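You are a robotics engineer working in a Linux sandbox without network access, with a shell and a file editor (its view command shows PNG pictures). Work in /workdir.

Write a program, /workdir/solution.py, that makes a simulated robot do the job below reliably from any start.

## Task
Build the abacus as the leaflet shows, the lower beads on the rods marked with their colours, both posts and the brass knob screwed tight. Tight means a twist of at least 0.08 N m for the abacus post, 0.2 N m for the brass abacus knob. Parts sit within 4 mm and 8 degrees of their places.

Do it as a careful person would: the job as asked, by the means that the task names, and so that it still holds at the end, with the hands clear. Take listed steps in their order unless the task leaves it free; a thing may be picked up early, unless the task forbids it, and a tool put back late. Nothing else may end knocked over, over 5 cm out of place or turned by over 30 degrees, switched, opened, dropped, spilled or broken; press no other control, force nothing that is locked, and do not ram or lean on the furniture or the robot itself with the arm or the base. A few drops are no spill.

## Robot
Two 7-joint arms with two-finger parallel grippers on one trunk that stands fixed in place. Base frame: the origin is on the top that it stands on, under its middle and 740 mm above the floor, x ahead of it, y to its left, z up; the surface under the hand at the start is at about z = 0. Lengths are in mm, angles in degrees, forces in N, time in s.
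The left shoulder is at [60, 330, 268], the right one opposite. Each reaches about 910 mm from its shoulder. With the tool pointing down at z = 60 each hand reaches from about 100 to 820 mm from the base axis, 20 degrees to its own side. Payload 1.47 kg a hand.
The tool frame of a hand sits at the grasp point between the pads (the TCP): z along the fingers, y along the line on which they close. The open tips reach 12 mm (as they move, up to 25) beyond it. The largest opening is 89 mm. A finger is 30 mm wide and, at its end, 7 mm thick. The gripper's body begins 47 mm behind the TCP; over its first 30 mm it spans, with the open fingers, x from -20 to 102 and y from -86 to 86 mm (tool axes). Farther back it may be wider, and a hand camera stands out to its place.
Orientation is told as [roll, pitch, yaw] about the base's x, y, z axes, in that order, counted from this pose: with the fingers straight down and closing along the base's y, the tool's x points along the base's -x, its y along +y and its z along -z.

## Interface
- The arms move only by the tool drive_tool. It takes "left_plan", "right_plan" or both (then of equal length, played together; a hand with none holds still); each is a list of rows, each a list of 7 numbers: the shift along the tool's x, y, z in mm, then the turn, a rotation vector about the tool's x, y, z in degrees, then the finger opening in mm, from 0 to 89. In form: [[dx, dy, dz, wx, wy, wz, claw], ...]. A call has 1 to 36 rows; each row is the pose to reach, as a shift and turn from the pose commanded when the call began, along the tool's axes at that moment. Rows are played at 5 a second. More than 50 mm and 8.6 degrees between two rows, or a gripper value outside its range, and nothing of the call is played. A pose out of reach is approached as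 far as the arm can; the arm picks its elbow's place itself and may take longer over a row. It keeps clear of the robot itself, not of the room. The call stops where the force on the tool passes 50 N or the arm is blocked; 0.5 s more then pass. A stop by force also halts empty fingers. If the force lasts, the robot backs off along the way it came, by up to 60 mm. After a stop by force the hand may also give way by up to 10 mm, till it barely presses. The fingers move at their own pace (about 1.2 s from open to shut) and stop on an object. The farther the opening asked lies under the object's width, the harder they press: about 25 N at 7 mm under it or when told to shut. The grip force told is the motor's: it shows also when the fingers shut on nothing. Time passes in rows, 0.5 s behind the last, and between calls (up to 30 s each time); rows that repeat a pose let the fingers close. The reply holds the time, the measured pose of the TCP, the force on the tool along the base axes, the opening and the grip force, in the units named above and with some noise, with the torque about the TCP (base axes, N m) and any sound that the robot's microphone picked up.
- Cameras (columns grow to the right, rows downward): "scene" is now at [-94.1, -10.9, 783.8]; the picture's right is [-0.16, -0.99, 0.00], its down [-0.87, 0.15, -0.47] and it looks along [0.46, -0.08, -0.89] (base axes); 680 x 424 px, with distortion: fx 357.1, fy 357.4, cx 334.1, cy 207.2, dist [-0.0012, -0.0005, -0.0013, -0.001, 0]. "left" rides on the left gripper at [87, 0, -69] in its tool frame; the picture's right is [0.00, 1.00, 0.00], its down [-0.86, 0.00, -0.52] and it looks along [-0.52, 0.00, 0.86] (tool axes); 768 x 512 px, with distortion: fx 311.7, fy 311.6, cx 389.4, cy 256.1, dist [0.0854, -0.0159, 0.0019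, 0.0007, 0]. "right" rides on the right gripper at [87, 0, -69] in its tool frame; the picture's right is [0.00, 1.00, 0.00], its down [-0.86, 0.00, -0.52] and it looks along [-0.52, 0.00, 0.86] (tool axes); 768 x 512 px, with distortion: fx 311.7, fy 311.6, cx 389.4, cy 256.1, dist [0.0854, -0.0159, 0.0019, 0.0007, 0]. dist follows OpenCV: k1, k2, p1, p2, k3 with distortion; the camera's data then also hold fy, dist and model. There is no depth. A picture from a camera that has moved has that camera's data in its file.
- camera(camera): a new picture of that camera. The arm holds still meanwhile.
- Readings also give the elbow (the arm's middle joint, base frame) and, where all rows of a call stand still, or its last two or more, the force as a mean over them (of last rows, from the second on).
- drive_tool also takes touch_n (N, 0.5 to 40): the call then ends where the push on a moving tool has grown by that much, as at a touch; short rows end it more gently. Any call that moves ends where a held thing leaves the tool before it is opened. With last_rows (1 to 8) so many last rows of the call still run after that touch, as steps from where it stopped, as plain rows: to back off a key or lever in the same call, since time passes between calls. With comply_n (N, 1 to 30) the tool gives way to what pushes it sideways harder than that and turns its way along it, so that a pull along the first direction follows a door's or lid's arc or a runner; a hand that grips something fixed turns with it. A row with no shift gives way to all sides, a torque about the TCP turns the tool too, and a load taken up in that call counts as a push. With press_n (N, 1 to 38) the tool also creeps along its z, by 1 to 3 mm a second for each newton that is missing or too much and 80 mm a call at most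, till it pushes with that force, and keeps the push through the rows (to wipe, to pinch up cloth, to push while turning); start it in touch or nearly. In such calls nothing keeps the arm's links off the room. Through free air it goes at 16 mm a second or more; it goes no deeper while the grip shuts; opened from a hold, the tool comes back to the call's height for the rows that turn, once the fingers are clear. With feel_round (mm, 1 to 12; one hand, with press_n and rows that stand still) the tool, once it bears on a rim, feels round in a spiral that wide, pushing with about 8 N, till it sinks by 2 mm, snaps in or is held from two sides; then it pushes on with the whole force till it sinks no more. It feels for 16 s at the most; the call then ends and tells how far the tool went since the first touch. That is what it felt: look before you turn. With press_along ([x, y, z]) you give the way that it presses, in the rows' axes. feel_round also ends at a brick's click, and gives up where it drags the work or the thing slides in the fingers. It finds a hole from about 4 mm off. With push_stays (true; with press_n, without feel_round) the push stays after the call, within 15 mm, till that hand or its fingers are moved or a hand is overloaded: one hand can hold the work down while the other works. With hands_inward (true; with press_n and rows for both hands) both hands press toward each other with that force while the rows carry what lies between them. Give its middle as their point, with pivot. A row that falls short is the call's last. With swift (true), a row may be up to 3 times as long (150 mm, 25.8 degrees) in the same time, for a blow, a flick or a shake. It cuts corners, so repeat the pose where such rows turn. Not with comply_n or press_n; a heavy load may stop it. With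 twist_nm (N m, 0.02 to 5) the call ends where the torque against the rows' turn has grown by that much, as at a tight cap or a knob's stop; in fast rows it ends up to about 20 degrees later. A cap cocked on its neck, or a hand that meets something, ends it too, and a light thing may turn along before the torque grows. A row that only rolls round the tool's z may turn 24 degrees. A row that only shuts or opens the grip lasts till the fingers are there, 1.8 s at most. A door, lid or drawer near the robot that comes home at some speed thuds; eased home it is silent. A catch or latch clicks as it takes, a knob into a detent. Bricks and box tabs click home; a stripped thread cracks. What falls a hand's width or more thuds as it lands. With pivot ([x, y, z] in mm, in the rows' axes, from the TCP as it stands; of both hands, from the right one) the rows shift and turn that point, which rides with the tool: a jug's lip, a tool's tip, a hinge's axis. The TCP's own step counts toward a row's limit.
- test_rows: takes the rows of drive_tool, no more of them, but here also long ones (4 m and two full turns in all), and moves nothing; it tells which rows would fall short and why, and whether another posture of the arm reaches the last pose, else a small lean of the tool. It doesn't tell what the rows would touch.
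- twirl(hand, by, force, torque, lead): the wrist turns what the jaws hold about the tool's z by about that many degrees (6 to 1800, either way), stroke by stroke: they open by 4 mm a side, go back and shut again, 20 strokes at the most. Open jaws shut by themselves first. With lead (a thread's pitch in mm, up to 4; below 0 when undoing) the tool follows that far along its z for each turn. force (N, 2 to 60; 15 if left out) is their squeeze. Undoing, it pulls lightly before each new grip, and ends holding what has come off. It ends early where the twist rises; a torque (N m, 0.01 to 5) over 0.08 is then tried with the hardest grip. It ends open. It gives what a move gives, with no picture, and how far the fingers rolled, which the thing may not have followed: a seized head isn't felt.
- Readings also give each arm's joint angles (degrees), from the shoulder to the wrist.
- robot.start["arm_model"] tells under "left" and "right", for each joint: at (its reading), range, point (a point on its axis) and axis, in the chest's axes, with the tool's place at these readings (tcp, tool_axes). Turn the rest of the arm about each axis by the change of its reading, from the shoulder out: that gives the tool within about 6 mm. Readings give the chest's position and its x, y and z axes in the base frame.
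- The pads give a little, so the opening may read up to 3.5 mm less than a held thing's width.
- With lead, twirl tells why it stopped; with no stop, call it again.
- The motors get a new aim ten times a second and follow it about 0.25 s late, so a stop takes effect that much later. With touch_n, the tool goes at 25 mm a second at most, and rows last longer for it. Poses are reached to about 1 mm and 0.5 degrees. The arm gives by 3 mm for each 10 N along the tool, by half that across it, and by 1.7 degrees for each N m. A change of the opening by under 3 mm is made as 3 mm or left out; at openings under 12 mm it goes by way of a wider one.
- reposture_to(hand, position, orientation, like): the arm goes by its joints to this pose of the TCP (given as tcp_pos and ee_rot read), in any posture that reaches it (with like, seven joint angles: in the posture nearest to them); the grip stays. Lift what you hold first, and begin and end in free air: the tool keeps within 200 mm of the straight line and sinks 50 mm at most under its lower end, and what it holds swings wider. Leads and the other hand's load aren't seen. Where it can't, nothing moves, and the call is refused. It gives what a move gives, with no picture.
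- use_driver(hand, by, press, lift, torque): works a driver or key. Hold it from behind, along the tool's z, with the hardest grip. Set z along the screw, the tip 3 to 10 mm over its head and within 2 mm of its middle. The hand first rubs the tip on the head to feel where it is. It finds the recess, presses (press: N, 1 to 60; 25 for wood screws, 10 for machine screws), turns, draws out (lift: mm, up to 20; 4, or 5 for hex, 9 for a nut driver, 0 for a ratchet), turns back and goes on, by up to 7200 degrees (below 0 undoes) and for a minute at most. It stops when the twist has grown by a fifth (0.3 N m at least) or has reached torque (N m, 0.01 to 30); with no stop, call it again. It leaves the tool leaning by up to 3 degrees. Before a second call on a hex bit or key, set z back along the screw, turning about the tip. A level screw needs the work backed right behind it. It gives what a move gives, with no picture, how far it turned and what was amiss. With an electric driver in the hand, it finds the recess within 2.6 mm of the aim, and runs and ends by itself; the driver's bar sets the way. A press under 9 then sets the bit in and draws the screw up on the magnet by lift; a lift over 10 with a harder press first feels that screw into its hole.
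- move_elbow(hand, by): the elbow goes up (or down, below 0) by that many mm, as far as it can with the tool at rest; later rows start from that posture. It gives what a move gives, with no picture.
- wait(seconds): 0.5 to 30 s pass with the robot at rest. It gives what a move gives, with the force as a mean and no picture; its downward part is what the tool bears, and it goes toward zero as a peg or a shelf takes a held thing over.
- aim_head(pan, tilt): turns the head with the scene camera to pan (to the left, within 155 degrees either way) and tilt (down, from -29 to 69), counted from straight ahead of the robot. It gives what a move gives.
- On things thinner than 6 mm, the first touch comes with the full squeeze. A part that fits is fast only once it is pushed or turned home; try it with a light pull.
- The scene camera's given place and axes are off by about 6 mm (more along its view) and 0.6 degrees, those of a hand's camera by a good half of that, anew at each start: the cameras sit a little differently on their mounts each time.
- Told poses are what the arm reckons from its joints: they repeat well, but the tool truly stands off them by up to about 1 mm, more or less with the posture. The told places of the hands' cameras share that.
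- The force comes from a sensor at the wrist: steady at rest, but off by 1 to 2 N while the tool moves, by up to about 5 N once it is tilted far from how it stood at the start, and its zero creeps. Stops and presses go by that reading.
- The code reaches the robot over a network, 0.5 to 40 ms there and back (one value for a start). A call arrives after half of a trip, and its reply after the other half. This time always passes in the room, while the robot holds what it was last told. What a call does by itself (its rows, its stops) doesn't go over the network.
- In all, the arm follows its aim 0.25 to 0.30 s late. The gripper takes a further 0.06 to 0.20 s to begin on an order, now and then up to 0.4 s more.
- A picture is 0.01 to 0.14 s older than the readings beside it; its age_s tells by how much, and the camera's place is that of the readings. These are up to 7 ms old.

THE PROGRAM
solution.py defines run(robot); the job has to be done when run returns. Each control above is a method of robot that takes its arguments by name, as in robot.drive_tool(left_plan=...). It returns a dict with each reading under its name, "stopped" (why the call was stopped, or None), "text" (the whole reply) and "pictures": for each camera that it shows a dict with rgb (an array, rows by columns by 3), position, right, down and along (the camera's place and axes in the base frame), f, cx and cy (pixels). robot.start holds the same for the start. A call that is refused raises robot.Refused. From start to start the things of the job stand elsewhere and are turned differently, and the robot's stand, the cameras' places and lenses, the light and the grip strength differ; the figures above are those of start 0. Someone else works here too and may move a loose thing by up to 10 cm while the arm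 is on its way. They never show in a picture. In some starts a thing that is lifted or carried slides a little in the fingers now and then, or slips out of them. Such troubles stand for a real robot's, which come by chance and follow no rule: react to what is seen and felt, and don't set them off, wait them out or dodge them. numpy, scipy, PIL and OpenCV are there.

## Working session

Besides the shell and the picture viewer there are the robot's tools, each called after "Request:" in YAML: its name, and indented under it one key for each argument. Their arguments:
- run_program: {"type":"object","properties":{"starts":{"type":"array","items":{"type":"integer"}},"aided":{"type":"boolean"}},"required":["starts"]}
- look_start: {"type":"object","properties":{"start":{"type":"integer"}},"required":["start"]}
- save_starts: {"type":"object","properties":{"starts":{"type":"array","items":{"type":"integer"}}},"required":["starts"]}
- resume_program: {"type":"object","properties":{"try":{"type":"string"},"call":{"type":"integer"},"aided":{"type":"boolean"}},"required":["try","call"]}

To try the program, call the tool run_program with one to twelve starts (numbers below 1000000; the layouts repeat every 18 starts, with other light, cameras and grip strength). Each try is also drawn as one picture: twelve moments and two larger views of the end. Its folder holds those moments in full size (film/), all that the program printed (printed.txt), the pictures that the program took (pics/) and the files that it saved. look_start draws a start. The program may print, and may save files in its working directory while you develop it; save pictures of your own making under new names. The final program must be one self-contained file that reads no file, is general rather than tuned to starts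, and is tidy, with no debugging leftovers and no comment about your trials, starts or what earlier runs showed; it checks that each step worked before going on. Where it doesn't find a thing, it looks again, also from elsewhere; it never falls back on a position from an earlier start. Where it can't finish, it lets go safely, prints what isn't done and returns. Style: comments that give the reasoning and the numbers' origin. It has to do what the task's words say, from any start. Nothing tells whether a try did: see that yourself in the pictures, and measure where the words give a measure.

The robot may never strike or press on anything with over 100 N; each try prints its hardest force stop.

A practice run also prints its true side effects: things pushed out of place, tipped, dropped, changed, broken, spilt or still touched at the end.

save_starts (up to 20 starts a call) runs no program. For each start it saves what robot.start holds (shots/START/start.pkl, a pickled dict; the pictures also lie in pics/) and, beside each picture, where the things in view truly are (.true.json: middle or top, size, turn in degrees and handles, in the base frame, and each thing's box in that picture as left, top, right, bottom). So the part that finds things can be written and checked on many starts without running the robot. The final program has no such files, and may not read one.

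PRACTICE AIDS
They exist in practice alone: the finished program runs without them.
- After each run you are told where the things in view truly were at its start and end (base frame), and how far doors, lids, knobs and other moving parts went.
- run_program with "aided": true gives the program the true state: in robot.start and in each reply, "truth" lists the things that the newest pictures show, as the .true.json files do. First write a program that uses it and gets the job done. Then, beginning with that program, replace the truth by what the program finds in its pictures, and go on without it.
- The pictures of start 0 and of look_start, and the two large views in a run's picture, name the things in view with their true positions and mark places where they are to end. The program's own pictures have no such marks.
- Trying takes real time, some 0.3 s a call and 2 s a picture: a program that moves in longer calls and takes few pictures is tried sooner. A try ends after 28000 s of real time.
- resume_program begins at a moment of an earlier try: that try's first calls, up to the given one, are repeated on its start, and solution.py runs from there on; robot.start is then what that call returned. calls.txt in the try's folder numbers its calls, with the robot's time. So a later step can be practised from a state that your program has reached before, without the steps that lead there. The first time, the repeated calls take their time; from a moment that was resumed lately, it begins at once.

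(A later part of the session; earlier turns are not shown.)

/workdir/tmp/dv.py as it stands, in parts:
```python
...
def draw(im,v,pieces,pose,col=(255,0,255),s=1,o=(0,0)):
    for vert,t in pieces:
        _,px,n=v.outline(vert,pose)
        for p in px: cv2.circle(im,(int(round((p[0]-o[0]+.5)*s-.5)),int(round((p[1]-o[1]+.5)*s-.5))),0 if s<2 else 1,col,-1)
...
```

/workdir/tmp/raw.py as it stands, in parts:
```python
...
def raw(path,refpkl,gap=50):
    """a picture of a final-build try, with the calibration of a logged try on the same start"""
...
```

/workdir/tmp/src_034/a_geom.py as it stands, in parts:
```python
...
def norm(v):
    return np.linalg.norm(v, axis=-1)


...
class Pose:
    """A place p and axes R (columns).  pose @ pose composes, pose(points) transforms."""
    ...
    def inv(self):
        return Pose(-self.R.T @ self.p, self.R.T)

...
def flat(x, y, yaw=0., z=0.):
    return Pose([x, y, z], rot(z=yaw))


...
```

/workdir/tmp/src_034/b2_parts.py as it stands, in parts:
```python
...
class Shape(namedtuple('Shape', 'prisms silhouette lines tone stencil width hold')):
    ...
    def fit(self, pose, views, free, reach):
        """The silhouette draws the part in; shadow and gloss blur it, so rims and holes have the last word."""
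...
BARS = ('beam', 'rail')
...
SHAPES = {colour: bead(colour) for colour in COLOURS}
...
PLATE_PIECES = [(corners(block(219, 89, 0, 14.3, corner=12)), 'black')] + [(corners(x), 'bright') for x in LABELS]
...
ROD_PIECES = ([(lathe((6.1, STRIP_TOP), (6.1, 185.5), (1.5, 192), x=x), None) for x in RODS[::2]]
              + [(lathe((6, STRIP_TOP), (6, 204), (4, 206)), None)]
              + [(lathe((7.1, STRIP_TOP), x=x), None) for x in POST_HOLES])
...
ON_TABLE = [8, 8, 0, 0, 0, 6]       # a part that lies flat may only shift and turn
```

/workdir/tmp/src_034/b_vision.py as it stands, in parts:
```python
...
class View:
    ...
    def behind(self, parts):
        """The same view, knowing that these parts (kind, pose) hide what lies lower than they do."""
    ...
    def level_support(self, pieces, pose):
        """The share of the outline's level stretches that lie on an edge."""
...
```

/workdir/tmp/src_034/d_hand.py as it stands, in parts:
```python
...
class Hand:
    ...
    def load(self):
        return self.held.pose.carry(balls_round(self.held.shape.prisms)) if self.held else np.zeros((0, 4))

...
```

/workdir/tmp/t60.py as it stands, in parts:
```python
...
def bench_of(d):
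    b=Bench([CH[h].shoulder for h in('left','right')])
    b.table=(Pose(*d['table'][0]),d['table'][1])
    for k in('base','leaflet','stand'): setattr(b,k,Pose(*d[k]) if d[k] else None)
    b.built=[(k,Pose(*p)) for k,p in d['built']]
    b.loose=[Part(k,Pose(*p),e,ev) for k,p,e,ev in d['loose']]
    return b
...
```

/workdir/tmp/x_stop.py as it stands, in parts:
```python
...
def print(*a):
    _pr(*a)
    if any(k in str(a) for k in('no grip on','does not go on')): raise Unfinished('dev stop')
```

```bash
cd /workdir && cat tmp/t60.py; echo ------; cat tmp/t97.py; echo -----; cat tmp/dv.py; echo ----; cat dev/logwrap.py; ls runs | tail -30
```

```text
exec(open('tmp/dv.py').read())
def bench_of(d):
    b=Bench([CH[h].shoulder for h in('left','right')])
    b.table=(Pose(*d['table'][0]),d['table'][1])
    for k in('base','leaflet','stand'): setattr(b,k,Pose(*d[k]) if d[k] else None)
    b.built=[(k,Pose(*p)) for k,p in d['built']]
    b.loose=[Part(k,Pose(*p),e,ev) for k,p,e,ev in d['loose']]
    return b
def ps(p): return f"{p.p[0]:.1f},{p.p[1]:.1f},{p.yaw:.1f}"
if __name__=='__main__':
  for a in sys.argv[1:]:
    run,n=a.split(':'); r,k=run.split('/')
    v=load(f'runs/{r}_start{k}/p{int(n):03d}.pkl'); b=bench_of(v.d)
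    fb=b.fit_base
    def spy(view,pose,reach):
        r=fb(view,pose,reach); print('   ',ps(pose),'->',ps(r[0]),f'{r[1]:.2f}'); return r
    b.fit_base=spy
    print(a,v.error,'before',ps(b.base) if b.base else None); print('  ',b.find_base(v),ps(b.base))
------
exec(open('tmp/raw.py').read())
v=load('runs/035_start22/p123.pkl'); b=bench_of(v.d); k,p=v.d['held']
ims=[]
for base in (b.base,flat(335.1,-120.2,-163.7)):
    s=2; im=cv2.resize(bgr(v,.55),None,fx=s,fy=s,interpolation=cv2.INTER_CUBIC)
    bars=[(seat(piece),None) for kind,seat in b.built if kind in BARS for piece,_ in SHAPES[kind].lines]
    draw(im,v,PLATE_PIECES+ROD_PIECES+bars,base,(255,0,255),s); ims.append(im[:,400:1168])
cv2.imwrite('tmp/o.png',np.hstack(ims))
-----
import pickle,sys,glob,os,time
for f in ('a_geom','b_vision','b2_parts','c_arm','c2_bench','d_hand','e_job'):
    if os.path.exists(f'/workdir/src/{f}.py'): exec(compile(open(f'/workdir/src/{f}.py').read(),f'/workdir/src/{f}.py','exec'))
np.set_printoptions(suppress=True,precision=2,linewidth=160)
S0=pickle.load(open('/workdir/shots/0/start.pkl','rb'))
CH={h:Chain(S0['arm_model'][h],np.array(S0['chest position'])) for h in('left','right')}
def toolpose(r,h): return Pose(r[h+'_tcp_pos'],Rotation.from_euler('xyz',r[h+'_ee_rot'],degrees=True).as_matrix()@DOWN)
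def load(f,table=NEAR_TABLE,mount=None):
    d=pickle.load(open(f,'rb')); r=d['read']
    if 'png' in d['pic']: d['pic']['rgb']=cv2.imdecode(d['pic']['png'],1)
    B=[]; pose=None; err=12.; tool=None
    if 'mount' in d and mount is None and d['mount'] is not None: mount=Pose(*d['mount']); 
    if 'table' in d: table=(Pose(*d['table'][0]),d['table'][1])
    for h in CH:
        t=toolpose(r,h); own=np.linalg.norm(np.array(d['pic']['position'])-t.p)<130
        hb=hand_balls(r[h+'_finger_gap'])
        if own: hb=hb[:-len(HAND_BALLS)]; pose=t@(mount or MOUNT); err=.5 if mount else 6.; tool=t
        c,rad=CH[h].balls(r[h+'_joint angles'],np.zeros((0,4))); B+= [np.c_[c[0],rad],t.carry(hb)]
    B=np.vstack(B)+[0,0,0,1.5]
    v=View(d['pic'],table,B,pose,d.get('error',err)); v.rgb=d['pic']['rgb'].astype(np.float32); v.tool=tool; v.d=d
    return v
COL={'red':(0,0,255),'green':(0,200,0),'blue':(255,60,0),'yellow':(0,230,255),'white':(255,255,255),'dark':(0,0,0),'table':(110,130,140)}
def classes(v):
    im=sum(v.tones[k][...,None]*np.array(c) for k,c in COL.items()); im=im*(v.free[...,None])+(1-v.free[...,None])*(im*.5+np.array([100,0,100]))
    return im.clip(0,255).astype(np.uint8)
def bgr(v,g=.7): return (255*(v.rgb[:,:,::-1]/255)**g).astype(np.uint8).copy()
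def draw(im,v,pieces,pose,col=(255,0,255),s=1,o=(0,0)):
    for vert,t in pieces:
        _,px,n=v.outline(vert,pose)
        for p in px: cv2.circle(im,(int(round((p[0]-o[0]+.5)*s-.5)),int(round((p[1]-o[1]+.5)*s-.5))),0 if s<2 else 1,col,-1)
def sheet(ims,out,cols=2,size=(768,512)):
    ims=[cv2.resize(i,size) if i.shape[1::-1]!=size else i for i in ims]
    while len(ims)%cols: ims.append(ims[0]*0)
    cv2.imwrite(out,np.vstack([np.hstack(ims[j:j+cols]) for j in range(0,len(ims),cols)]))
LOG=[]
----

# ================= development logging (not part of the final program)
import pickle as _pk, time as _time, traceback as _tb, builtins as _bi, os as _os
np.set_printoptions(suppress=True, precision=1, linewidth=220)
_F = None; _N = [0, 0]; _T0 = _time.time(); _RIG = []
def L(*a):
    global _F
    if _F is None: _F = open('log.txt', 'w')
    _bi.print(f"{_RIG[0].readings['clock']:7.1f}" if _RIG else '', *a, file=_F, flush=True)
def print(*a):
    L('PRINT', *a); _bi.print(round(_RIG[0].readings['clock']) if _RIG else 0, *[str(x)[:110] for x in a])
def _ps(p): return 'None' if p is None else f"{np.round(p.p,1)}{np.round(Rotation.from_matrix(p.R).as_euler('xyz',degrees=True),1)}"
_call = Rig.call
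def _call2(self, control, **kw):
    if not _RIG: _RIG.append(self)
    try: s = _call(self, control, **kw)
    except Refusal as e:
        L('REFUSED', control, kw.get('hand'), np.round(kw.get('like', [0])), e); raise
    r = self.readings
    if control == 'wait': return s
    h = kw.get('hand') or ('left' if 'left_plan' in kw else 'right')
    L(f"  {control[:6]}{'*' if 'touch_n' in kw else ' '} {h[0]} {r[h+'_tcp_pos']} {r[h+'_ee_rot']} g{r[h+'_finger_gap']} F{r[h+'_force']} q{np.round(r[h+'_joint angles']).astype(int).tolist()}",
      {k: r[k] for k in ('heard', 'fingers rolled', 'strokes') if r.get(k)} or '', ('STOP ' + s[:150]) if s else '', f"twist {kw['twist_nm']}" if 'twist_nm' in kw else '',
      ('OFFLIKE ' + str(np.round(kw['like']))) if 'like' in kw and np.abs(np.array(kw['like']) - r[h+'_joint angles']).max() > 20 else '')
    return s
Rig.call = _call2
_pic = Rig.picture
def _pic2(self, hand=None):
    got = {}; cam = self.robot.camera
    class Spy:
        def __getattr__(s, n, r=self.robot):
            if n != 'camera': return getattr(r, n)
            def f(**k): got.update(cam(**k)); return got
            return f
    real = self.robot; self.robot = Spy()
    try: v = _pic(self, hand)
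    finally: self.robot = real
    _N[0] += 1; name = hand.side if hand else 'scene'; b = self.bench; pp = lambda p: None if p is None else (p.p, p.R)
    pic = dict(got['pictures'][name]); pic['png'] = cv2.imencode('.png', pic.pop('rgb'))[1]
    _pk.dump({'pic': pic, 'cam': name, 'read': {k: x for k, x in self.readings.items() if k not in ('pictures', 'truth')}, 'truth': got.get('truth'),
              'mount': pp(hand.mount) if hand else None, 'error': v.error, 'table': (pp(b.table[0]), b.table[1]), 'base': pp(b.base), 'leaflet': pp(b.leaflet), 'stand': pp(b.stand),
              'built': [(k, pp(p)) for k, p in b.built], 'loose': [(x.kind, pp(x.pose), x.error, x.evidence) for x in b.loose],
              'held': (hand.held.kind, pp(hand.held.pose)) if hand and hand.held else None, 'by': _tb.extract_stack()[-2].name}, open(f'p{_N[0]:03d}.pkl', 'wb'))
    L(f'  PIC {_N[0]} {name} {_tb.extract_stack()[-2].name}')
    return v
Rig.picture = _pic2
_fit = fit
def fit(pieces, pose, views, free, reach=6, mount=None):
    r = _fit(pieces, pose, views, free, reach, mount); by = _tb.extract_stack(limit=2)[0].name
    if by == 'fit': by = _tb.extract_stack(limit=3)[0].name
    if by == '<genexpr>' and _tb.extract_stack(limit=3)[0].name == 'is_seated': L(f'    seatfit {r[1]:.2f}')
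    if by in ('calibrate', 'sight'): L(f'    fit {by} sup {r[1]:.2f} step {pose.step_to(r[0])}', r[2] if mount else '')
    return r
def _trace(cls, name, show):
    f = getattr(cls, name)
    def g(self, *a, **k):
        t = _time.process_time()
        r = f(self, *a, **k); L(f'{name}:', show(self, a, r), f'({_time.process_time()-t:.1f}s)'); return r
    setattr(cls, name, g)
_trace(Bench, 'find_room', lambda s, a, r: f'{r} {_ps(s.table[0])} {_ps(s.leaflet)}')
_trace(Bench, 'find_base', lambda s, a, r: f'{r} {_ps(s.base)}')
_trace(Bench, 'fit_base', lambda s, a, r: f'{r[1]:.2f}')
_trace(Bench, 'observe', lambda s, a, r: f'{len(r)} shown of {len(s.loose)}')
_trace(Job, 'survey', lambda s, a, r: [(x.kind, *np.round(x.pose.p[:2]).astype(int).tolist(), round(float(x.evidence), 1)) for x in s.bench.loose])
_trace(Job, 'best_grip', lambda s, a, r: r[0] and f'{r[0].kind} {_ps(r[0].pose)} ev {r[0].evidence:.1f} {r[1].hand.side} cost {r[1].cost:.0f} len {r[1].length} {_ps(Pose(r[1].goal.p, r[1].goal.R @ DOWN))}')
_trace(Job, 'measure', lambda s, a, r: f'{r} held {_ps(Pose(a[0].held.pose.p, a[0].held.pose.R @ DOWN))}')
_trace(Job, 'insert', lambda s, a, r: f'{a[1]} at {_ps(s.bench.base.inv() @ a[0].pose @ a[0].held.upright)}')
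_trace(Job, 'mount', lambda s, a, r: f'DONE {a[0]} {a[1].p} real {_time.time()-_T0:.0f}')
_trace(Job, 'is_seated', lambda s, a, r: r)
_trace(Job, 'clinch', lambda s, a, r: r)
_run = run
def run(robot):
    tr = robot.test_rows
    class Spy:
        def __getattr__(s, n):
            if n != 'test_rows': return getattr(robot, n)
            def f(**k):
                r = tr(**k); L('  test_rows', r['text'][:300]); return r
            return f
    try: _run(Spy())
    except Exception: L(_tb.format_exc()); _bi.print(_tb.format_exc()[-900:])
033_start16
033_start17
033_start2
033_start4
033_start5
033_start7
034_start100
034_start101
034_start102
034_start103
034_start104
034_start105
034_start106
034_start107
034_start108
034_start109
034_start110
034_start111
035_start22
035_start23
035_start24
035_start26
035_start27
035_start28
035_start29
035_start30
035_start31
035_start33
035_start34
035_start35
```

```bash
cd /workdir && cat src/c_arm.py src/d_hand.py
```

```text
# -------------------------------------------------------------------------------------- arms

# Balls (x ahead, y inward, z up from the shoulder, radius) round the links of the upright arm,
# by the joint that they follow.  The link lengths are those of arm_model, the girths from pictures.
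LINK_BALLS = {
    1: [(0, 0, 0, 62), (0, 62, 0, 62), (0, 68, 70, 55), (0, 60, 135, 58), (0, 0, 140, 58), (0, 0, 210, 52)],
    2: [(52, 40, 293, 62), (52, -40, 293, 62)],
    3: [(-25, 0, 380, 58), (-25, 0, 450, 52), (-25, 0, 520, 52), (-25, 0, 580, 52)],
    5: [(-25, 25, 635, 50), (-25, -25, 635, 50), (-101, 0, 625, 48), (-101, 0, 670, 44)],
}
UPPER_ARM = 8           # so many of these balls belong to the upper arm

# Balls in the tool's axes round the gripper's body, the box on its back, its camera and its flange.
HAND_BALLS = np.array(
    [(x, y, -61, 15) for x in (-13, 13) for y in (-38, -13, 13, 38)]
    + [(0, y, z, r) for y in (-22, 22) for z, r in ((-80, 33), (-108, 36), (-135, 39))]
    + [(-42, y, z, 17) for y in (-8, 8) for z in (-93, -112)]
    + [(92, 0, -68, 21), (92, 0, -92, 22), (60, 0, -115, 18), (0, 0, -175, 52)], float)

# The head's mast: foot, neck, plate, and the pole that leans back from the plate.
MAST = [drum(96, 0, 55), drum(70, 55, 100), block(184, 56, 98, 112, x=-18),
        (Pose([-66, 0, 462], rot(y=-8.1)), np.array([22., 22., 362.]), 0.)]
COLUMN = [drum(128, 0, 16), drum(108, 0, 268), block(50, 50, 10, 70, x=-70)]
TRUNK_MARGIN = 3
SHUNNED = [drum(108, 48, 268)]      # the robot itself keeps its hands 28 from this much of a column

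PARK = np.array([0., -10, 0, 35, 0, 40, 0])         # upright, out of the other arm's way
LOOKOUT = np.array([0., -25, 0, 85, 0, 120, 0])     # the hand points down from 550 above the table


def tip_reach(gap):
    """How far the finger tips stand beyond the TCP: 25 when nearly shut, 12 when wide open."""
    return 25 - 13 * (max(gap - 20, 0) / 69) ** 2


def hand_balls(gap):
    """Balls round the hand at this opening: thin tips, pads, the flaring linkage, then the body."""
    tip, y, knuckle = tip_reach(gap), gap / 2, 40 + .37 * gap
    finger = [(x, y + 3.6, tip - z, 3.7) for x in np.linspace(-11.5, 11.5, 5) for z in (3.7, 9)]
    finger += [(x, y + 6.5, tip - z, 7) for x in (-9, 0, 9) for z in (17, 26, 35, 44)]
    finger += [(0, *at, 15) for at in np.linspace((y + 14, tip - 50), (knuckle, -50), 3)]
    return np.vstack([finger, np.array(finger) * [1, -1, 1, 1], HAND_BALLS])


class Chain:
    """The kinematics of one arm, for many postures at once."""

    def __init__(self, model, chest):
        self.limits = np.array(model['range'], float)
        self.points = np.array(model['point']) + chest
        self.axes = np.array(model['axis']) / norm(model['axis'])[:, None]
        self.tool = Pose(np.array(model['tcp']) + chest, orthonormal(model['tool_axes']).T)
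        # Restate the model for the posture with all joints at zero.
        Rs, ts = self.links(-np.array(model['at'], float))
        self.points = np.einsum('jab,jb->ja', Rs[0], self.points) + ts[0]
        self.axes = np.einsum('jab,jb->ja', Rs[0], self.axes)
        self.tool = Pose(ts[0, 6], Rs[0, 6]) @ self.tool
        self.shoulder = self.points[1]
        inward = np.array([1, -np.sign(self.shoulder[1]), 1])
        self.joint_of = np.array([j for j, balls in LINK_BALLS.items() for _ in balls])
        balls = np.vstack(list(LINK_BALLS.values())).astype(float)
        self.centres, self.radii = self.shoulder + balls[:, :3] * inward, balls[:, 3]

    def links(self, q):
        q = np.atleast_2d(q)
        R, t, Rs, ts = np.tile(np.eye(3), (len(q), 1, 1)), np.zeros((len(q), 3)), [], []
        for j in range(7):
            hinge = R @ self.points[j] + t
            R = R @ Rotation.from_rotvec(np.radians(q[:, j, None]) * self.axes[j]).as_matrix()
            t = hinge - R @ self.points[j]
            Rs.append(R)
            ts.append(t)
        return np.stack(Rs, 1), np.stack(ts, 1)

    def tool_at(self, q):
        Rs, ts = self.links(q)
        return Rs[:, 6] @ self.tool.p + ts[:, 6], Rs[:, 6] @ self.tool.R

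    def balls(self, q, on_tool):
        """Centres (postures x balls x 3) and radii of the links' balls, then of those on the tool."""
        Rs, ts = self.links(q)
        arm = np.einsum('nkab,kb->nka', Rs[:, self.joint_of], self.centres) + ts[:, self.joint_of]
        hand = np.einsum('nab,kb->nka', Rs[:, 6], self.tool(on_tool[:, :3])) + ts[:, 6, None]
        return np.hstack([arm, hand]), np.r_[self.radii, on_tool[:, 3]]

    def solve(self, poses, seed=None, swivel=0.):
        """Joint angles for the poses, and which of them are reached within the joints' ranges.

        From a seed all joints move as little as they can, as the robot's own do on a straight line.
        Without one the third is held, so that the elbow stands above the line to the hand or swivelled.
        """
        p, R = np.array([x.p for x in poses]), np.array([x.R for x in poses])
        if seed is None:
            wrist = p - 247 * R[:, :, 2] - self.shoulder
            q = np.tile([0., 10, swivel, 110, 0, 60, 0], (len(p), 1))
            q[:, 0] = np.degrees(np.arctan2(wrist[:, 1], wrist[:, 0])) * self.axes[0, 2] - swivel
            left = self.tool_at(q)[1].transpose(0, 2, 1) @ R
            q[:, 6] = np.degrees(np.arctan2(left[:, 1, 0], left[:, 0, 0])) * self.axes[6, 2]
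        else:
            q = np.array(np.broadcast_to(seed, (len(p), 7)))
        for _ in range(25):     # damped least squares; 300 mm weigh as much as a radian
            Rs, ts = self.links(q)
            tcp = Rs[:, 6] @ self.tool.p + ts[:, 6]
            turn = Rotation.from_matrix(R @ (Rs[:, 6] @ self.tool.R).transpose(0, 2, 1)).as_rotvec()
            error = np.hstack([(p - tcp) / 300, turn])
            if np.abs(error).max() < 1e-4:
                break
            axes = np.einsum('njab,jb->nja', Rs, self.axes)
            levers = tcp[:, None] - np.einsum('njab,jb->nja', Rs, self.points) - ts
            J = np.concatenate([np.cross(axes, levers) / 300, axes], 2)
            J[:, 2] *= seed is not None
            step = (J @ np.linalg.solve(J.transpose(0, 2, 1) @ J + 2e-3 * np.eye(6), error[..., None]))[..., 0]
            q += np.degrees(step / np.maximum(1, np.abs(step).max(1, keepdims=True) / .5))
        if seed is None:
            q[:, ::2] = (q[:, ::2] + 180) % 360 - 180
        # Near the last joint's stops the arm starts to swing its elbow aside, and a nearly
        # straight elbow leaves no room for corrections.
        spare = np.minimum(q - self.limits[:, 0], self.limits[:, 1] - q)
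        return q, (np.abs(error).max(1) < 2e-3) & (spare > [5, 5, 5, 3, 5, 5, 18]).all(1) & (q[:, 3] > 30)


# ------------------------------------------------------------------------------------ moving

class Setback(Exception):
    """A step did not go as planned; the job looks again and repeats it."""


class Refusal(Setback):
    """The robot did not take a call, and nothing has moved."""


# A way in along the tool's z.  goal: the tool's pose at its end.  q: the posture there.
# length: how far back the way is clear.
Approach = namedtuple('Approach', 'cost hand goal q length')


def backed(pose, length):
    return pose @ Pose(-length * UP)


class Hand:
    """One arm with its gripper and its camera."""

    def __init__(self, rig, side, chain):
        self.rig, self.side, self.chain = rig, side, chain
        self.mount, self.error = MOUNT, 6.      # the camera's place on the tool and its uncertainty
        self.order, self.claw = self.pose, 89.  # the pose and the opening asked for
        self.held = None                        # a Part whose pose is in the tool's axes
        self.origin = None                      # where that part was taken from
        self.exit = None                        # where the way that it came in by begins

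    def reading(self, name):
        return np.array(self.rig.readings[f'{self.side}_{name}'])

    @property
    def pose(self):
        turn = Rotation.from_euler('xyz', self.reading('ee_rot'), degrees=True)
        return Pose(self.reading('tcp_pos'), turn.as_matrix() @ DOWN)

    @property
    def q(self):
        return self.reading('joint angles')

    @property
    def other(self):
        return next(hand for hand in self.rig.hands if hand is not self)

    def roll(self, q):
        """The last joint's angle, counted about the tool's z."""
        return q[6] * self.chain.axes[6, 2]

    def holds(self):
        """The pads give, so the opening reads up to 3.5 less than the part's width."""
        if self.held is None:
            return False
        tumbled = self.held.kind == 'fallen' or self.origin.tilt > 45       # it may be held where it is thinner
        thinnest = SHAPES['post'] if tumbled else self.held.shape
        return thinnest.width - 4.5 < self.reading('finger_gap') < self.held.shape.width + 2.5

    def underside(self):
        """The held part's height over the table."""
        return self.pose(self.held.upright.p)[2]

    def load(self):
        return self.held.pose.carry(balls_round(self.held.shape.prisms)) if self.held else np.zeros((0, 4))

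    def past_load(self, view, doubt=0):
        """The view without the held part, whose place along the pads may be off by the doubt."""
        return view.behind((self.held.kind, self.pose @ flat(x, 0) @ self.held.pose) for x in {-doubt, 0, doubt})

    def balls(self):
        """Balls round the links and the hand as they stand; the fingers' come before the body's."""
        centres, radii = self.chain.balls(self.q, np.zeros((0, 4)))
        return np.vstack([np.c_[centres[0], radii], self.pose.carry(hand_balls(self.reading('finger_gap')))])

    def clearance(self, q, on_tool, room, alone=False):
        """For each posture, the least distance to the room and the robot; below 0 also under the table.

        alone: the other arm is taken as parked.
        """
        centres, radii = self.chain.balls(q, on_tool)
        (others,), girths = self.other.chain.balls(PARK if alone else self.other.q, HAND_BALLS)
        body = self.rig.bench.trunk(TRUNK_MARGIN)
        for shoulder in self.rig.bench.shoulders:
            body.add(flat(*shoulder[:2]), SHUNNED, 28)
        body.add(Pose(), [drum(2 * r, z - r, z + r, x, y) for (x, y, z), r in zip(others, girths) if r > 30], 25)
        upper, outer = slice(UPPER_ARM), slice(UPPER_ARM + 2, None)
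        own = norm(centres[:, outer, None] - centres[:, None, upper]) - radii[upper] - 5
        robot = (np.minimum(own.min(2), body.distance(centres[:, outer])) - radii[outer]).min(1)
        gaps = np.minimum((room.distance(centres) - radii).min(1), robot)
        floor = (centres[..., 2] - radii * np.where(radii > 10, 1.2, 1))[:, :len(radii) - len(self.load())].min(1)
        return np.where(floor < 0, np.minimum(floor, gaps), gaps)

    def approaches(self, goals, costs, on_tool, room, least=60, longest=240, swivels=(0,)):
        """The ways in to those of the goals that can be reached; roomy, long and near ones cost less."""
        q, alive = (np.concatenate(x) for x in zip(*(self.chain.solve(goals, swivel=x) for x in swivels)))
        goals = list(goals) * len(swivels)
        costs = (np.add.outer(np.abs(swivels) / 6, costs).ravel() + .08 * np.abs(q - self.q).max(1)
                 + 20 * ramp(np.abs(q[:, 5]), 20, 5))       # a straight wrist has to spin for small moves
        back, cramped, lengths = q.copy(), np.zeros(len(q)), np.zeros(len(q))
        for length in range(0, longest + 1, 30):
            k = np.flatnonzero(alive)
            if not len(k):
                break
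            before = back[k]
            back[k], reached = self.chain.solve([backed(goals[i], length) for i in k], before)
            gaps = self.clearance(back[k], on_tool, room, alone=True)
            alive[k] = reached & (gaps > 0) & (np.abs(back[k] - before).max(1) < 25)
            cramped[k] = np.maximum(cramped[k], alive[k] * 1.5 * (12 - gaps))
            alive[np.argsort(np.where(alive, costs + cramped, np.inf))[80:]] = False
            lengths[alive] = length
        costs += cramped + .06 * (longest - lengths)
        return [Approach(costs[i], self, goals[i], q[i], lengths[i]) for i in np.flatnonzero(lengths >= least)]

    def rows(self, poses, step):
        rows, last = [], np.zeros(6)
        for pose in poses:
            move = self.order.step_to(pose)
            count = int(max(norm((move - last)[:3]) / step, norm((move - last)[3:]) / 8)) + 1
            rows += list(np.linspace(last, move, count + 1)[1:])
            last = move
        return rows

    def plan(self, rows):
        return {f'{self.side}_plan': [[*map(float, row), float(self.claw)] for row in rows]}

    def settle(self, order):
        """Notes the pose commanded, from which the next rows count.

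        The joints move in steps, so the tool stands up to half a millimetre off it; counting from
        the measured pose would double that.  A fifth of the miss is taken over, so that no error lasts.
        """
        self.order = order.nudged(order.step_to(self.pose) / 5) if order.near(self.pose, 2.5, 1.2) else self.pose

    def drive(self, rows, **guards):
        """Plays the rows; returns why they stopped early, if they did."""
        before, end = (self.order.nudged(row) for row in [np.zeros(6), *rows][-2:])
        stopped = self.rig.call('drive_tool', **self.plan(rows), **guards)
        if stopped and 'touch_n' in guards:     # the order stays on the rows' line
            way = (end.p - before.p) / max(norm(end.p - before.p), 1e-6)
            end = end.moved(way * np.dot(self.pose.p - end.p, way))
        elif stopped:
            end = self.pose
        self.settle(end)
        return stopped

    def line(self, *poses):
        if stopped := self.drive(self.rows(poses, 45)):
            raise Setback(stopped)

    def feel(self, *poses, step, touch=5):
        """A slow move that ends at a touch; the force reads up to 2 N off while the tool moves."""
        return self.drive(self.rows(poses, step), touch_n=touch)

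    @staticmethod
    def rolling(by, step):
        return np.linspace(np.zeros(6), [0, 0, 0, 0, 0, by], int(abs(by) / step) + 2)[1:]

    def roll_to(self, angle):
        if stopped := self.drive(self.rolling(angle - self.roll(self.q), 20)):
            raise Setback(stopped)

    def twirl(self, **arguments):
        stopped = self.rig.call('twirl', hand=self.side, **arguments)
        self.settle(self.pose)
        return stopped or ''

    def wrench(self, by, twist):
        """Grips, rolls slowly and lets go; returns whether the twist was reached."""
        claw = self.claw
        self.set_claw(0)
        stopped = self.drive(self.rolling(by, 2), twist_nm=twist)
        self.set_claw(claw)
        return 'torque grew' in (stopped or '')

    def set_claw(self, claw):
        self.claw = claw
        self.drive([np.zeros(6)])

    def leave(self):
        """Backs out along the tool's z, gently at first."""
        if self.exit is not None:
            length = -self.pose.inv()(self.exit.p)[2]
            if length > 5:
                self.line(*[backed(self.order, x) for x in (8, 26, length) if x <= length])
            self.exit = None

    def go(self, pose, seed, but=None):
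        """To a pose, in the posture like the seed: straight where that is short and clear."""
        if self.pose.near(pose, 1.5, 1):
            return
        q = self.chain.solve([pose], seed)[0][0]
        if np.abs(q - self.q).max() < 60:
            start, step = self.pose, self.pose.step_to(pose)
            path, reached = self.chain.solve([start.nudged(step * k) for k in np.linspace(0, 1, 13)[1:]], self.q)
            if reached.all() and self.clearance(path, self.bulk(), self.rig.bench.obstacles(but)).min() > -2:
                self.line(pose)
                if not self.pose.near(pose, 8, 5):      # the robot keeps clear of itself without a word
                    raise Setback(f'the {self.side} arm stays short of its aim')
                return
        self.travel(q, pose)

    def first_clear(self, poses, seed, but=None):
        """The first of the poses that the arm reaches from the seed's posture with room to spare."""
        q, reached = self.chain.solve(poses, seed)
        usable = reached & (self.clearance(q, self.bulk(), self.rig.bench.obstacles(but)) > 8)
        return poses[usable.argmax()] if usable.any() else None

    def bulk(self):
        return np.vstack([hand_balls(float(self.reading('finger_gap'))), self.load()])

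    def route(self, goal, barred):
        """The shortest chain of postures to the goal whose legs, straight in the joints, are clear."""
        room = self.rig.bench.obstacles(wide=15).add(Pose(), [block(4000, 4000, 0, 25)], 10)
        bulk = self.bulk()
        if self.clearance(goal, bulk[:len(bulk) - len(self.load())], self.rig.bench.obstacles(), True)[0] < -8:
            raise Setback(f'no room there for the {self.side} arm')
        stops = [self.q, goal, (self.q + goal) / 2, LOOKOUT]
        for end in (self.q, goal):
            (p,), (R,) = self.chain.tool_at(end)
            raised, reached = self.chain.solve([Pose(p + rise * UP, R) for rise in (130, 260)], end)
            stops += [*raised[reached], np.r_[end[0], LOOKOUT[1:6], end[6]], np.r_[0, LOOKOUT[1:6], end[6]],
                      np.r_[end[0], 0, 0, 80, 0, 100, end[6]], (end + LOOKOUT) / 2]
        # An end that lies within a margin may only be left or entered, not passed along.
        tight = np.minimum(self.clearance(np.array(stops), bulk, room), 0) * (np.arange(len(stops)) < 2)

        @functools.cache
        def clear(a, b):
            share = np.linspace(0, 1, int(np.abs(stops[b] - stops[a])[:6].max() / 2.5) + 14)
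            need = np.interp(share, [0, .1, .4, .6, .9, 1], [tight[a], tight[a], 0, 0, tight[b], tight[b]]) - 2
            path = stops[a] + np.outer(share, stops[b] - stops[a])
            # reposture_to refuses a way that sinks by 50 or strays by 200 from the straight line.
            tcp = self.chain.tool_at(path)[0]
            stray = norm(tcp[:, None] - np.linspace(tcp[0], tcp[-1], 30)).min(1).max()
            return (stray < 190 and tcp[:, 2].min() > min(tcp[0, 2], tcp[-1, 2]) - 45
                    and not any(np.abs(np.r_[stops[a], stops[b]] - leg).max() < 5 for leg in barred)
                    and (self.clearance(path, bulk, room) > need).all())

        routes = [(0, *vias, 1) for n in range(4) for vias in itertools.permutations(range(2, len(stops)), n)]
        routes.sort(key=lambda route: sum(np.abs(stops[a] - stops[b]).max() + 30 for a, b in zip(route, route[1:])))
        for route in routes:
            if all(clear(*leg) for leg in zip(route, route[1:])):
                return [stops[k] for k in route[1:]]
        raise Setback(f'no clear way for the {self.side} arm')

    def travel(self, goal, pose=None):
        """To a posture; the pose, if given, makes up for the error of the arm's model."""
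        self.leave()
        barred = []
        while pose is not None or np.abs(goal - self.q).max() > 12:
            try:
                for q in self.route(goal, barred):
                    aim = pose if pose and q is goal else Pose(*(x[0] for x in self.chain.tool_at(q)))
                    turn = Rotation.from_matrix(aim.R @ DOWN).as_euler('xyz', degrees=True)
                    stopped = self.rig.call('reposture_to', hand=self.side, position=aim.p.tolist(),
                                            orientation=turn.tolist(), like=q.tolist())
                    self.settle(self.pose if stopped else aim)
                    if stopped:
                        raise Setback(stopped)
                return
            except Refusal:
                barred.append(np.r_[self.q, q])
                if len(barred) > 6:
                    raise


class Rig:
    """The robot with its newest readings, and what it knows of the bench."""

    def __init__(self, robot):
        self.robot, self.readings = robot, robot.start
        chest = np.array(robot.start['chest position'])
        self.hands = [Hand(self, side, Chain(robot.start['arm_model'][side], chest)) for side in ('left', 'right')]
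        self.bench = Bench([hand.chain.shoulder for hand in self.hands])

    def call(self, control, **arguments):
        """Runs a control; returns why it stopped early, if it did."""
        try:
            self.readings = getattr(self.robot, control)(**arguments)
        except self.robot.Refused as refusal:
            raise Refusal(str(refusal)) from refusal
        return self.readings['stopped']

    def picture(self, hand=None):
        """A view from a hand's camera, else from the head's."""
        self.call('wait', seconds=.5)       # a picture is older than the readings, so all must be at rest
        name = hand.side if hand else 'scene'
        picture = self.robot.camera(camera=name)['pictures'][name]
        if hand is None:
            return View(picture, self.bench.table, np.vstack([x.balls() for x in self.hands]))
        robot = np.vstack([hand.other.balls(), hand.balls()[:-len(HAND_BALLS)]]) + [0, 0, 0, 1.5]
        return View(picture, self.bench.table, robot, hand.pose @ hand.mount, hand.error)
```

```bash
cd /workdir && nproc && for r in 028 029 030 031 032 033 035; do echo $r $(ls runs/${r}_start*/p*.pkl 2>/dev/null | wc -l); done; cat tmp/raw.py; python3 - <<'P'
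import pickle
d=pickle.load(open('runs/035_start22/p123.pkl','rb'))
print(d['by'],d['base']); 
for t in d['truth']: print(t)
P
grep -n "PIC 12[2-6]" -A6 runs/035_start22/log.txt | cut -c1-200 | head -60
```

```text
2
028 357
029 0
030 0
031 1035
032 1079
033 600
035 2151
import sys; __name__='x'
exec(open('tmp/t60.py').read())
import json
def raw(path,refpkl,gap=50):
    """a picture of a final-build try, with the calibration of a logged try on the same start"""
    pic=json.load(open(path+'.json')); pic['rgb']=cv2.imread(path+'.png')[:,:,::-1].copy(); side=path.split('_')[-1]
    for f in sorted(glob.glob(refpkl+'/p*.pkl'))[::-1]:
        d=pickle.load(open(f,'rb'))
        if d['cam']==side: break
    ref=load(f); P=lambda p:Pose(p['position'],orthonormal([p[k] for k in('right','down','along')]).T)
    table=(Pose(*d['table'][0]),d['table'][1])
    if side=='scene': v=View(pic,table,np.zeros((1,4))); v.tool=None
    else:
        tool=P(pic)@(ref.tool.inv()@P(d['pic'])).inv()
        v=View(pic,table,tool.carry(hand_balls(gap)[:-len(HAND_BALLS)])+[0,0,0,1.5],tool@Pose(*d['mount']),.5); v.tool=tool
    v.rgb=pic['rgb'].astype(np.float32); v.d=d
    return v
def crop(v,p,items,r=45,s=5):
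    c=v.project(np.array([p]))[0].astype(int).clip([r,r],np.array(v.rgb.shape[1::-1])-r); o=c-r
    im=cv2.resize(bgr(v,.6)[o[1]:o[1]+2*r,o[0]:o[0]+2*r],None,fx=s,fy=s,interpolation=cv2.INTER_CUBIC)
    for pieces,pose in items: draw(im,v,pieces,pose,(255,0,255),s,o)
    return im
measure (array([ 328.80628421, -120.99758423,    0.        ]), array([[-0.95906717,  0.28317868,  0.        ],
       [-0.28317868, -0.95906717,  0.        ],
       [ 0.        ,  0.        ,  1.        ]]))
{'name': 'toy abacus base', 'centre': [329.0, -121.0, 103.0], 'size': [220.0, 90.0, 206.0], 'yaw': -164.0, 'tilt': 0, 'foot_top_z': [0.0, 206.0]}
{'name': 'green abacus bead', 'centre': [371.0, -109.0, 62.0], 'size': [36.0, 34.0, 20.0], 'yaw': -159.0, 'tilt': 0, 'foot_top_z': [52.0, 72.0]}
{'name': 'green abacus bead', 'centre': [371.0, -109.0, 42.0], 'size': [36.0, 34.0, 20.0], 'yaw': 22.0, 'tilt': 0, 'foot_top_z': [32.0, 52.0]}
{'name': 'green abacus bead', 'centre': [371.0, -109.0, 82.0], 'size': [36.0, 34.0, 20.0], 'yaw': -125.0, 'tilt': 0, 'foot_top_z': [72.0, 92.0]}
{'name': 'green abacus bead', 'centre': [371.0, -109.0, 102.0], 'size': [36.0, 34.0, 20.0], 'yaw': -14.0, 'tilt': 0, 'foot_top_z': [92.0, 112.0]}
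{'name': 'yellow abacus bead', 'centre': [329.0, -122.0, 102.0], 'size': [36.0, 34.0, 20.0], 'yaw': 177.0, 'tilt': 0, 'foot_top_z': [92.0, 112.0]}
{'name': 'yellow abacus bead', 'centre': [329.0, -122.0, 82.0], 'size': [36.0, 34.0, 20.0], 'yaw': 46.0, 'tilt': 0, 'foot_top_z': [72.0, 92.0]}
{'name': 'yellow abacus bead', 'centre': [329.0, -122.0, 42.0], 'size': [36.0, 34.0, 20.0], 'yaw': 82.0, 'tilt': 0, 'foot_top_z': [32.0, 52.0]}
{'name': 'yellow abacus bead', 'centre': [329.0, -122.0, 62.0], 'size': [36.0, 34.0, 20.0], 'yaw': 10.0, 'tilt': 180, 'foot_top_z': [52.0, 72.0]}
{'name': 'blue abacus bead', 'centre': [287.0, -134.0, 42.0], 'size': [36.0, 34.0, 20.0], 'yaw': 31.0, 'tilt': 0, 'foot_top_z': [32.0, 52.0]}
{'name': 'blue abacus bead', 'centre': [287.0, -134.0, 102.0], 'size': [36.0, 34.0, 20.0], 'yaw': 29.0, 'tilt': 0, 'foot_top_z': [92.0, 112.0]}
{'name': 'blue abacus bead', 'centre': [287.0, -134.0, 82.0], 'size': [36.0, 34.0, 20.0], 'yaw': -37.0, 'tilt': 0, 'foot_top_z': [72.0, 92.0]}
{'name': 'blue abacus bead', 'centre': [287.0, -134.0, 62.0], 'size': [36.0, 34.0, 20.0], 'yaw': 57.0, 'tilt': 180, 'foot_top_z': [52.0, 72.0]}
{'name': 'red abacus bead', 'centre': [370.0, -109.0, 250.0], 'size': [36.0, 34.0, 20.0], 'yaw': 80.0, 'tilt': 0, 'foot_top_z': [240.0, 260.0]}
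{'name': 'red abacus bead', 'centre': [526.0, 33.0, 10.0], 'size': [36.0, 34.0, 20.0], 'yaw': 78.0, 'tilt': 0, 'foot_top_z': [0.0, 20.0]}
{'name': 'red abacus bead', 'centre': [373.0, 326.0, 10.0], 'size': [36.0, 34.0, 20.0], 'yaw': 68.0, 'tilt': 0, 'foot_top_z': [0.0, 20.0]}
1053: 1390.5   PIC 122 left pick
1054- 1390.5 observe: 1 shown of 6 (0.1s)
1055- 1390.5 best_grip: red [ 242.2 -249.3    0. ][0. 0. 0.] ev 20.6 left cost 3 len 240.0 [ 242.2 -249.3   26.5][  0.   0. 120.] (0.4s)
1056- 1390.5   test_rows every row is in reach
1057- 1395.1   drive_* l [242.9, -249.5, 27.3] [0.0, 0.1, 120.1] g50.4 F[2.1, 0.3, -0.2] q[46, 47, 34, 92, -31, 51, 31]    
1058- 1396.5   drive_  l [242.9, -249.5, 27.3] [-0.1, 0.1, 120.1] g35.2 F[2.1, 0.4, -0.1] q[46, 47, 34, 92, -31, 51, 31]    
1059- 1398.4   drive_  l [242.6, -248.7, 265.6] [-0.1, 0.0, 120.1] g35.2 F[2.4, 0.4, -0.7] q[44, 33, 42, 74, -21, 81, 24]    
--
1061: 1402.0   PIC 123 left measure
1062- 1402.0 fit_base: 0.78 (0.1s)
1063- 1402.0 fit_base: 0.81 (0.1s)
1064- 1402.0 fit_base: 0.80 (0.1s)
1065- 1402.0 fit_base: 0.79 (0.1s)
1066- 1402.0 find_base: True [ 335.1 -120.2    0. ][   0.     0.  -163.7] (0.3s)
1067- 1402.0 measure: True held [-1.2  0.1 27.7][-0.  -0.2 -0. ] (1.0s)
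--
1096: 1433.6   PIC 124 left measure
1097- 1433.6 fit_base: 0.71 (0.1s)
1098- 1433.6 fit_base: 0.71 (0.1s)
1099- 1433.6 fit_base: 0.72 (0.1s)
1100- 1433.6 fit_base: 0.59 (0.1s)
1101- 1433.6 find_base: True [ 335.7 -119.9    0. ][   0.     0.  -163.7] (0.3s)
1102- 1433.6 measure: True held [ 1.5  0.6 21.5][-0.  -2.4 -0. ] (1.1s)
--
1131: 1468.0   PIC 125 left put_down
1132- 1468.0 observe: 0 shown of 5 (0.5s)
1133- 1470.1   drive_  l [296.5, -3.0, 55.3] [-0.2, 2.6, -119.8] g34.0 F[2.1, 0.6, -0.3] q[32, 8, 23, 140, -10, 34, 123]    
1134- 1473.0   drive_* l [297.7, -1.5, 27.7] [-0.2, 2.6, -119.8] g34.0 F[2.0, 0.7, 0.2] q[33, 13, 21, 140, -14, 30, 126]  STOP stopped in row 11 (left hand): the force on the tool changed by as much a
1135- 1474.1   drive_  l [297.7, -1.5, 27.6] [-0.3, 2.6, -119.8] g45.2 F[2.3, 0.4, -0.4] q[33, 13, 21, 140, -14, 30, 126]    
1136- 1476.1   drive_  l [292.4, -10.8, 265.1] [0.0, 2.5, -119.8] g45.2 F[2.0, 0.0, 0.0] q[31, -12, 24, 123, 3, 70, 113]    
1137- 1476.1 best_grip: red [525.4  33.7   0. ][0. 0. 0.] ev 17.3 left cost 4 len 240.0 [525.4  33.7  26.5][   0.    0. -120.] (0.4s)
--
1140: 1480.2   PIC 126 left pick
1141- 1480.2 observe: 1 shown of 6 (2.9s)
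1142- 1480.2 best_grip: red [526.5  32.8   0. ][0. 0. 0.] ev 18.3 left cost 4 len 240.0 [526.5  32.8  26.5][   0.    0. -120.] (0.4s)
1143- 1484.3   drive_  l [525.0, 33.1, 266.5] [0.0, 0.2, -120.0] g50.4 F[2.2, 0.1, -0.2] q[21, 15, 14, 92, -4, 73, 95]    
1144- 1485.9   drive_  l [526.6, 32.3, 86.9] [0.1, -0.1, -120.1] g50.4 F[2.5, 0.0, 0.1] q[22, 26, 12, 107, -7, 47, 97]    
1145- 1486.9   PIC 127 left pick
1146- 1486.9 observe: 1 shown of 6 (2.0s)
```

```bash
cd /workdir && cat > tmp/t100.py <<'P'
# list base measurements with truth: error of the logged result
import pickle,glob,sys,re,numpy as np
out=[]
for run in sorted(glob.glob('runs/03[1235]_start*')):
    fs=sorted(glob.glob(run+'/p*.pkl')); prev=None
    ds=[]
    for f in fs:
        d=pickle.load(open(f,'rb')); 
        t=[x for x in (d.get('truth') or []) if x['name']=='toy abacus base']
        ds.append((f,d['by'],d['base'],t[0] if t else None,len(d['built']),d['held'][0] if d['held'] else None))
    for (f,by,base,t,n,held),nx in zip(ds,ds[1:]):
        if by in('measure','is_seated') and base is not None:
            e=np.linalg.norm(nx[2][0][:2]-t['centre'][:2]) if t else -1
            e0=np.linalg.norm(base[0][:2]-t['centre'][:2]) if t else -1
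            out.append((f,by,n,held,e0,e,np.linalg.norm(nx[2][0][:2]-base[0][:2]),t))
pickle.dump(out,open('tmp/baselist.pkl','wb'))
print(len(out),sum(o[5]>=0 for o in out))
for o in out:
    if o[5]>2 or (o[5]<0 and o[6]>1.5): print(o[:4],np.round(o[4:7],1))
P
time python3 tmp/t100.py
```

```text
485 485
('runs/031_start1/p064.pkl', 'is_seated', 2, None) [2. 2. 0.]
('runs/031_start1/p065.pkl', 'is_seated', 2, None) [2. 2. 0.]
('runs/031_start1/p066.pkl', 'is_seated', 2, None) [2. 2. 0.]
('runs/031_start1/p067.pkl', 'is_seated', 2, None) [2. 2. 0.]
('runs/031_start4/p024.pkl', 'measure', 0, 'fallen') [0.4 2.  1.7]
('runs/035_start22/p123.pkl', 'measure', 15, 'red') [0.2 6.2 6.4]
('runs/035_start22/p124.pkl', 'measure', 15, 'red') [6.2 6.8 0.7]
('runs/035_start22/p128.pkl', 'measure', 15, 'red') [6.8 7.2 0.5]
('runs/035_start22/p129.pkl', 'is_seated', 15, None) [7.2 7.2 0. ]
('runs/035_start22/p130.pkl', 'is_seated', 15, None) [7.2 7.2 0. ]
('runs/035_start22/p131.pkl', 'is_seated', 15, None) [7.2 7.2 0. ]
('runs/035_start22/p132.pkl', 'is_seated', 15, None) [7.2 7.2 0. ]
('runs/035_start35/p021.pkl', 'measure', 0, 'post') [0.6 3.3 2.8]
real	0m21.111s
user	0m1.774s
sys	0m3.027s
```

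```bash
cd /workdir && cat > tmp/t101.py <<'P'
exec(open('tmp/raw.py').read())
def prep(f):
    v=load(f); b=bench_of(v.d)
    if v.d['held']:
        k,p=v.d['held']; v=v.behind([(k,v.tool@Pose(*p))])
    return v,b
if True:
  for n in (123,124,128):
    v,b=prep(f'runs/035_start22/p{n}.pkl')
    true=flat(328.8,-121,-163.6)
    for dx in (0,-3,-6.5,3,6):
        pose=true@flat(dx,0)
        vv=v.behind((kind, pose @ seat) for kind, seat in b.built)
        bars = [[(seat(piece), None) for piece, _ in SHAPES[kind].lines] for kind, seat in b.built if kind in BARS]
        al=sum(bars, PLATE_PIECES + ROD_PIECES)
        p,s,_=fit(al,pose,[vv],ON_TABLE,3)
        z=np.zeros(6)
        print(n,dx,np.round((true.inv()@p).p[:2],1),f'whole {s:.2f} plate {fit(PLATE_PIECES[:1],p,[vv],z,2)[1]:.2f} labels {fit(PLATE_PIECES[1:],p,[vv],z,2)[1]:.2f} rods {fit(ROD_PIECES,p,[vv],z,2)[1]:.2f} bar {fit(bars[-1],p,[vv],z,2)[1]:.2f} holes {fit(bars[-1][1:],p,[vv],z,2)[1]:.2f} lev {vv.level_support(al,p):.2f} {vv.level_support(bars[-1],p):.2f}')
P
python3 tmp/t101.py
```

```text
123 0 [-0.7  1.1] whole 0.71 plate 0.81 labels 0.17 rods 0.26 bar 0.88 holes 0.84 lev 0.37 0.54
123 -3 [-0.7  1.1] whole 0.72 plate 0.81 labels 0.19 rods 0.26 bar 0.88 holes 0.82 lev 0.37 0.54
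123 -6.5 [-6.5  1.1] whole 0.74 plate 0.90 labels 0.11 rods 0.24 bar 0.87 holes 0.82 lev 0.34 0.54
123 3 [2.2 0.8] whole 0.62 plate 0.78 labels 0.10 rods 0.24 bar 0.78 holes 0.64 lev 0.24 0.41
123 6 [4.3 0.8] whole 0.59 plate 0.76 labels 0.09 rods 0.20 bar 0.76 holes 0.62 lev 0.16 0.31
124 0 [-0.8  0.9] whole 0.62 plate 0.79 labels 0.18 rods 0.20 bar 0.78 holes 0.88 lev 0.38 0.54
124 -3 [-0.9  0.9] whole 0.61 plate 0.79 labels 0.17 rods 0.18 bar 0.79 holes 0.89 lev 0.38 0.54
124 -6.5 [-7.1  0.7] whole 0.60 plate 0.91 labels 0.00 rods 0.15 bar 0.79 holes 0.86 lev 0.36 0.47
124 3 [2.  0.9] whole 0.51 plate 0.76 labels 0.05 rods 0.21 bar 0.61 holes 0.67 lev 0.27 0.42
124 6 [2.6 1.1] whole 0.54 plate 0.78 labels 0.06 rods 0.18 bar 0.66 holes 0.70 lev 0.28 0.45
128 0 [-1.   0.7] whole 0.64 plate 0.76 labels 0.16 rods 0.21 bar 0.91 holes 0.86 lev 0.38 0.61
128 -3 [-1.1  0.7] whole 0.64 plate 0.76 labels 0.16 rods 0.21 bar 0.91 holes 0.86 lev 0.38 0.61
128 -6.5 [-7.2  0.7] whole 0.71 plate 0.93 labels 0.09 rods 0.22 bar 0.85 holes 0.80 lev 0.33 0.44
128 3 [2.3 0.6] whole 0.56 plate 0.73 labels 0.06 rods 0.21 bar 0.79 holes 0.74 lev 0.29 0.38
128 6 [4.3 0.6] whole 0.54 plate 0.74 labels 0.06 rods 0.19 bar 0.74 holes 0.69 lev 0.17 0.27
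```

```bash
cd /workdir && cat > tmp/t102.py <<'P'
exec(open('tmp/raw.py').read())
v=load('runs/035_start22/p123.pkl'); b=bench_of(v.d)
ims=[]
true=flat(328.8,-121,-163.6)
for base in (true@flat(-.7,1.1),true@flat(-6.5,1.1)):
    s=4; im=cv2.resize(bgr(v,.9),None,fx=s,fy=s,interpolation=cv2.INTER_CUBIC)
    bars=[(seat(piece),None) for kind,seat in b.built if kind in BARS for piece,_ in SHAPES[kind].lines]
    draw(im,v,PLATE_PIECES+ROD_PIECES+bars,base,(255,0,255),s); ims.append(im[200:1700,1150:1900])
cv2.imwrite('tmp/o.png',np.hstack(ims))
P
python3 tmp/t102.py
```

```text
(no output)
```

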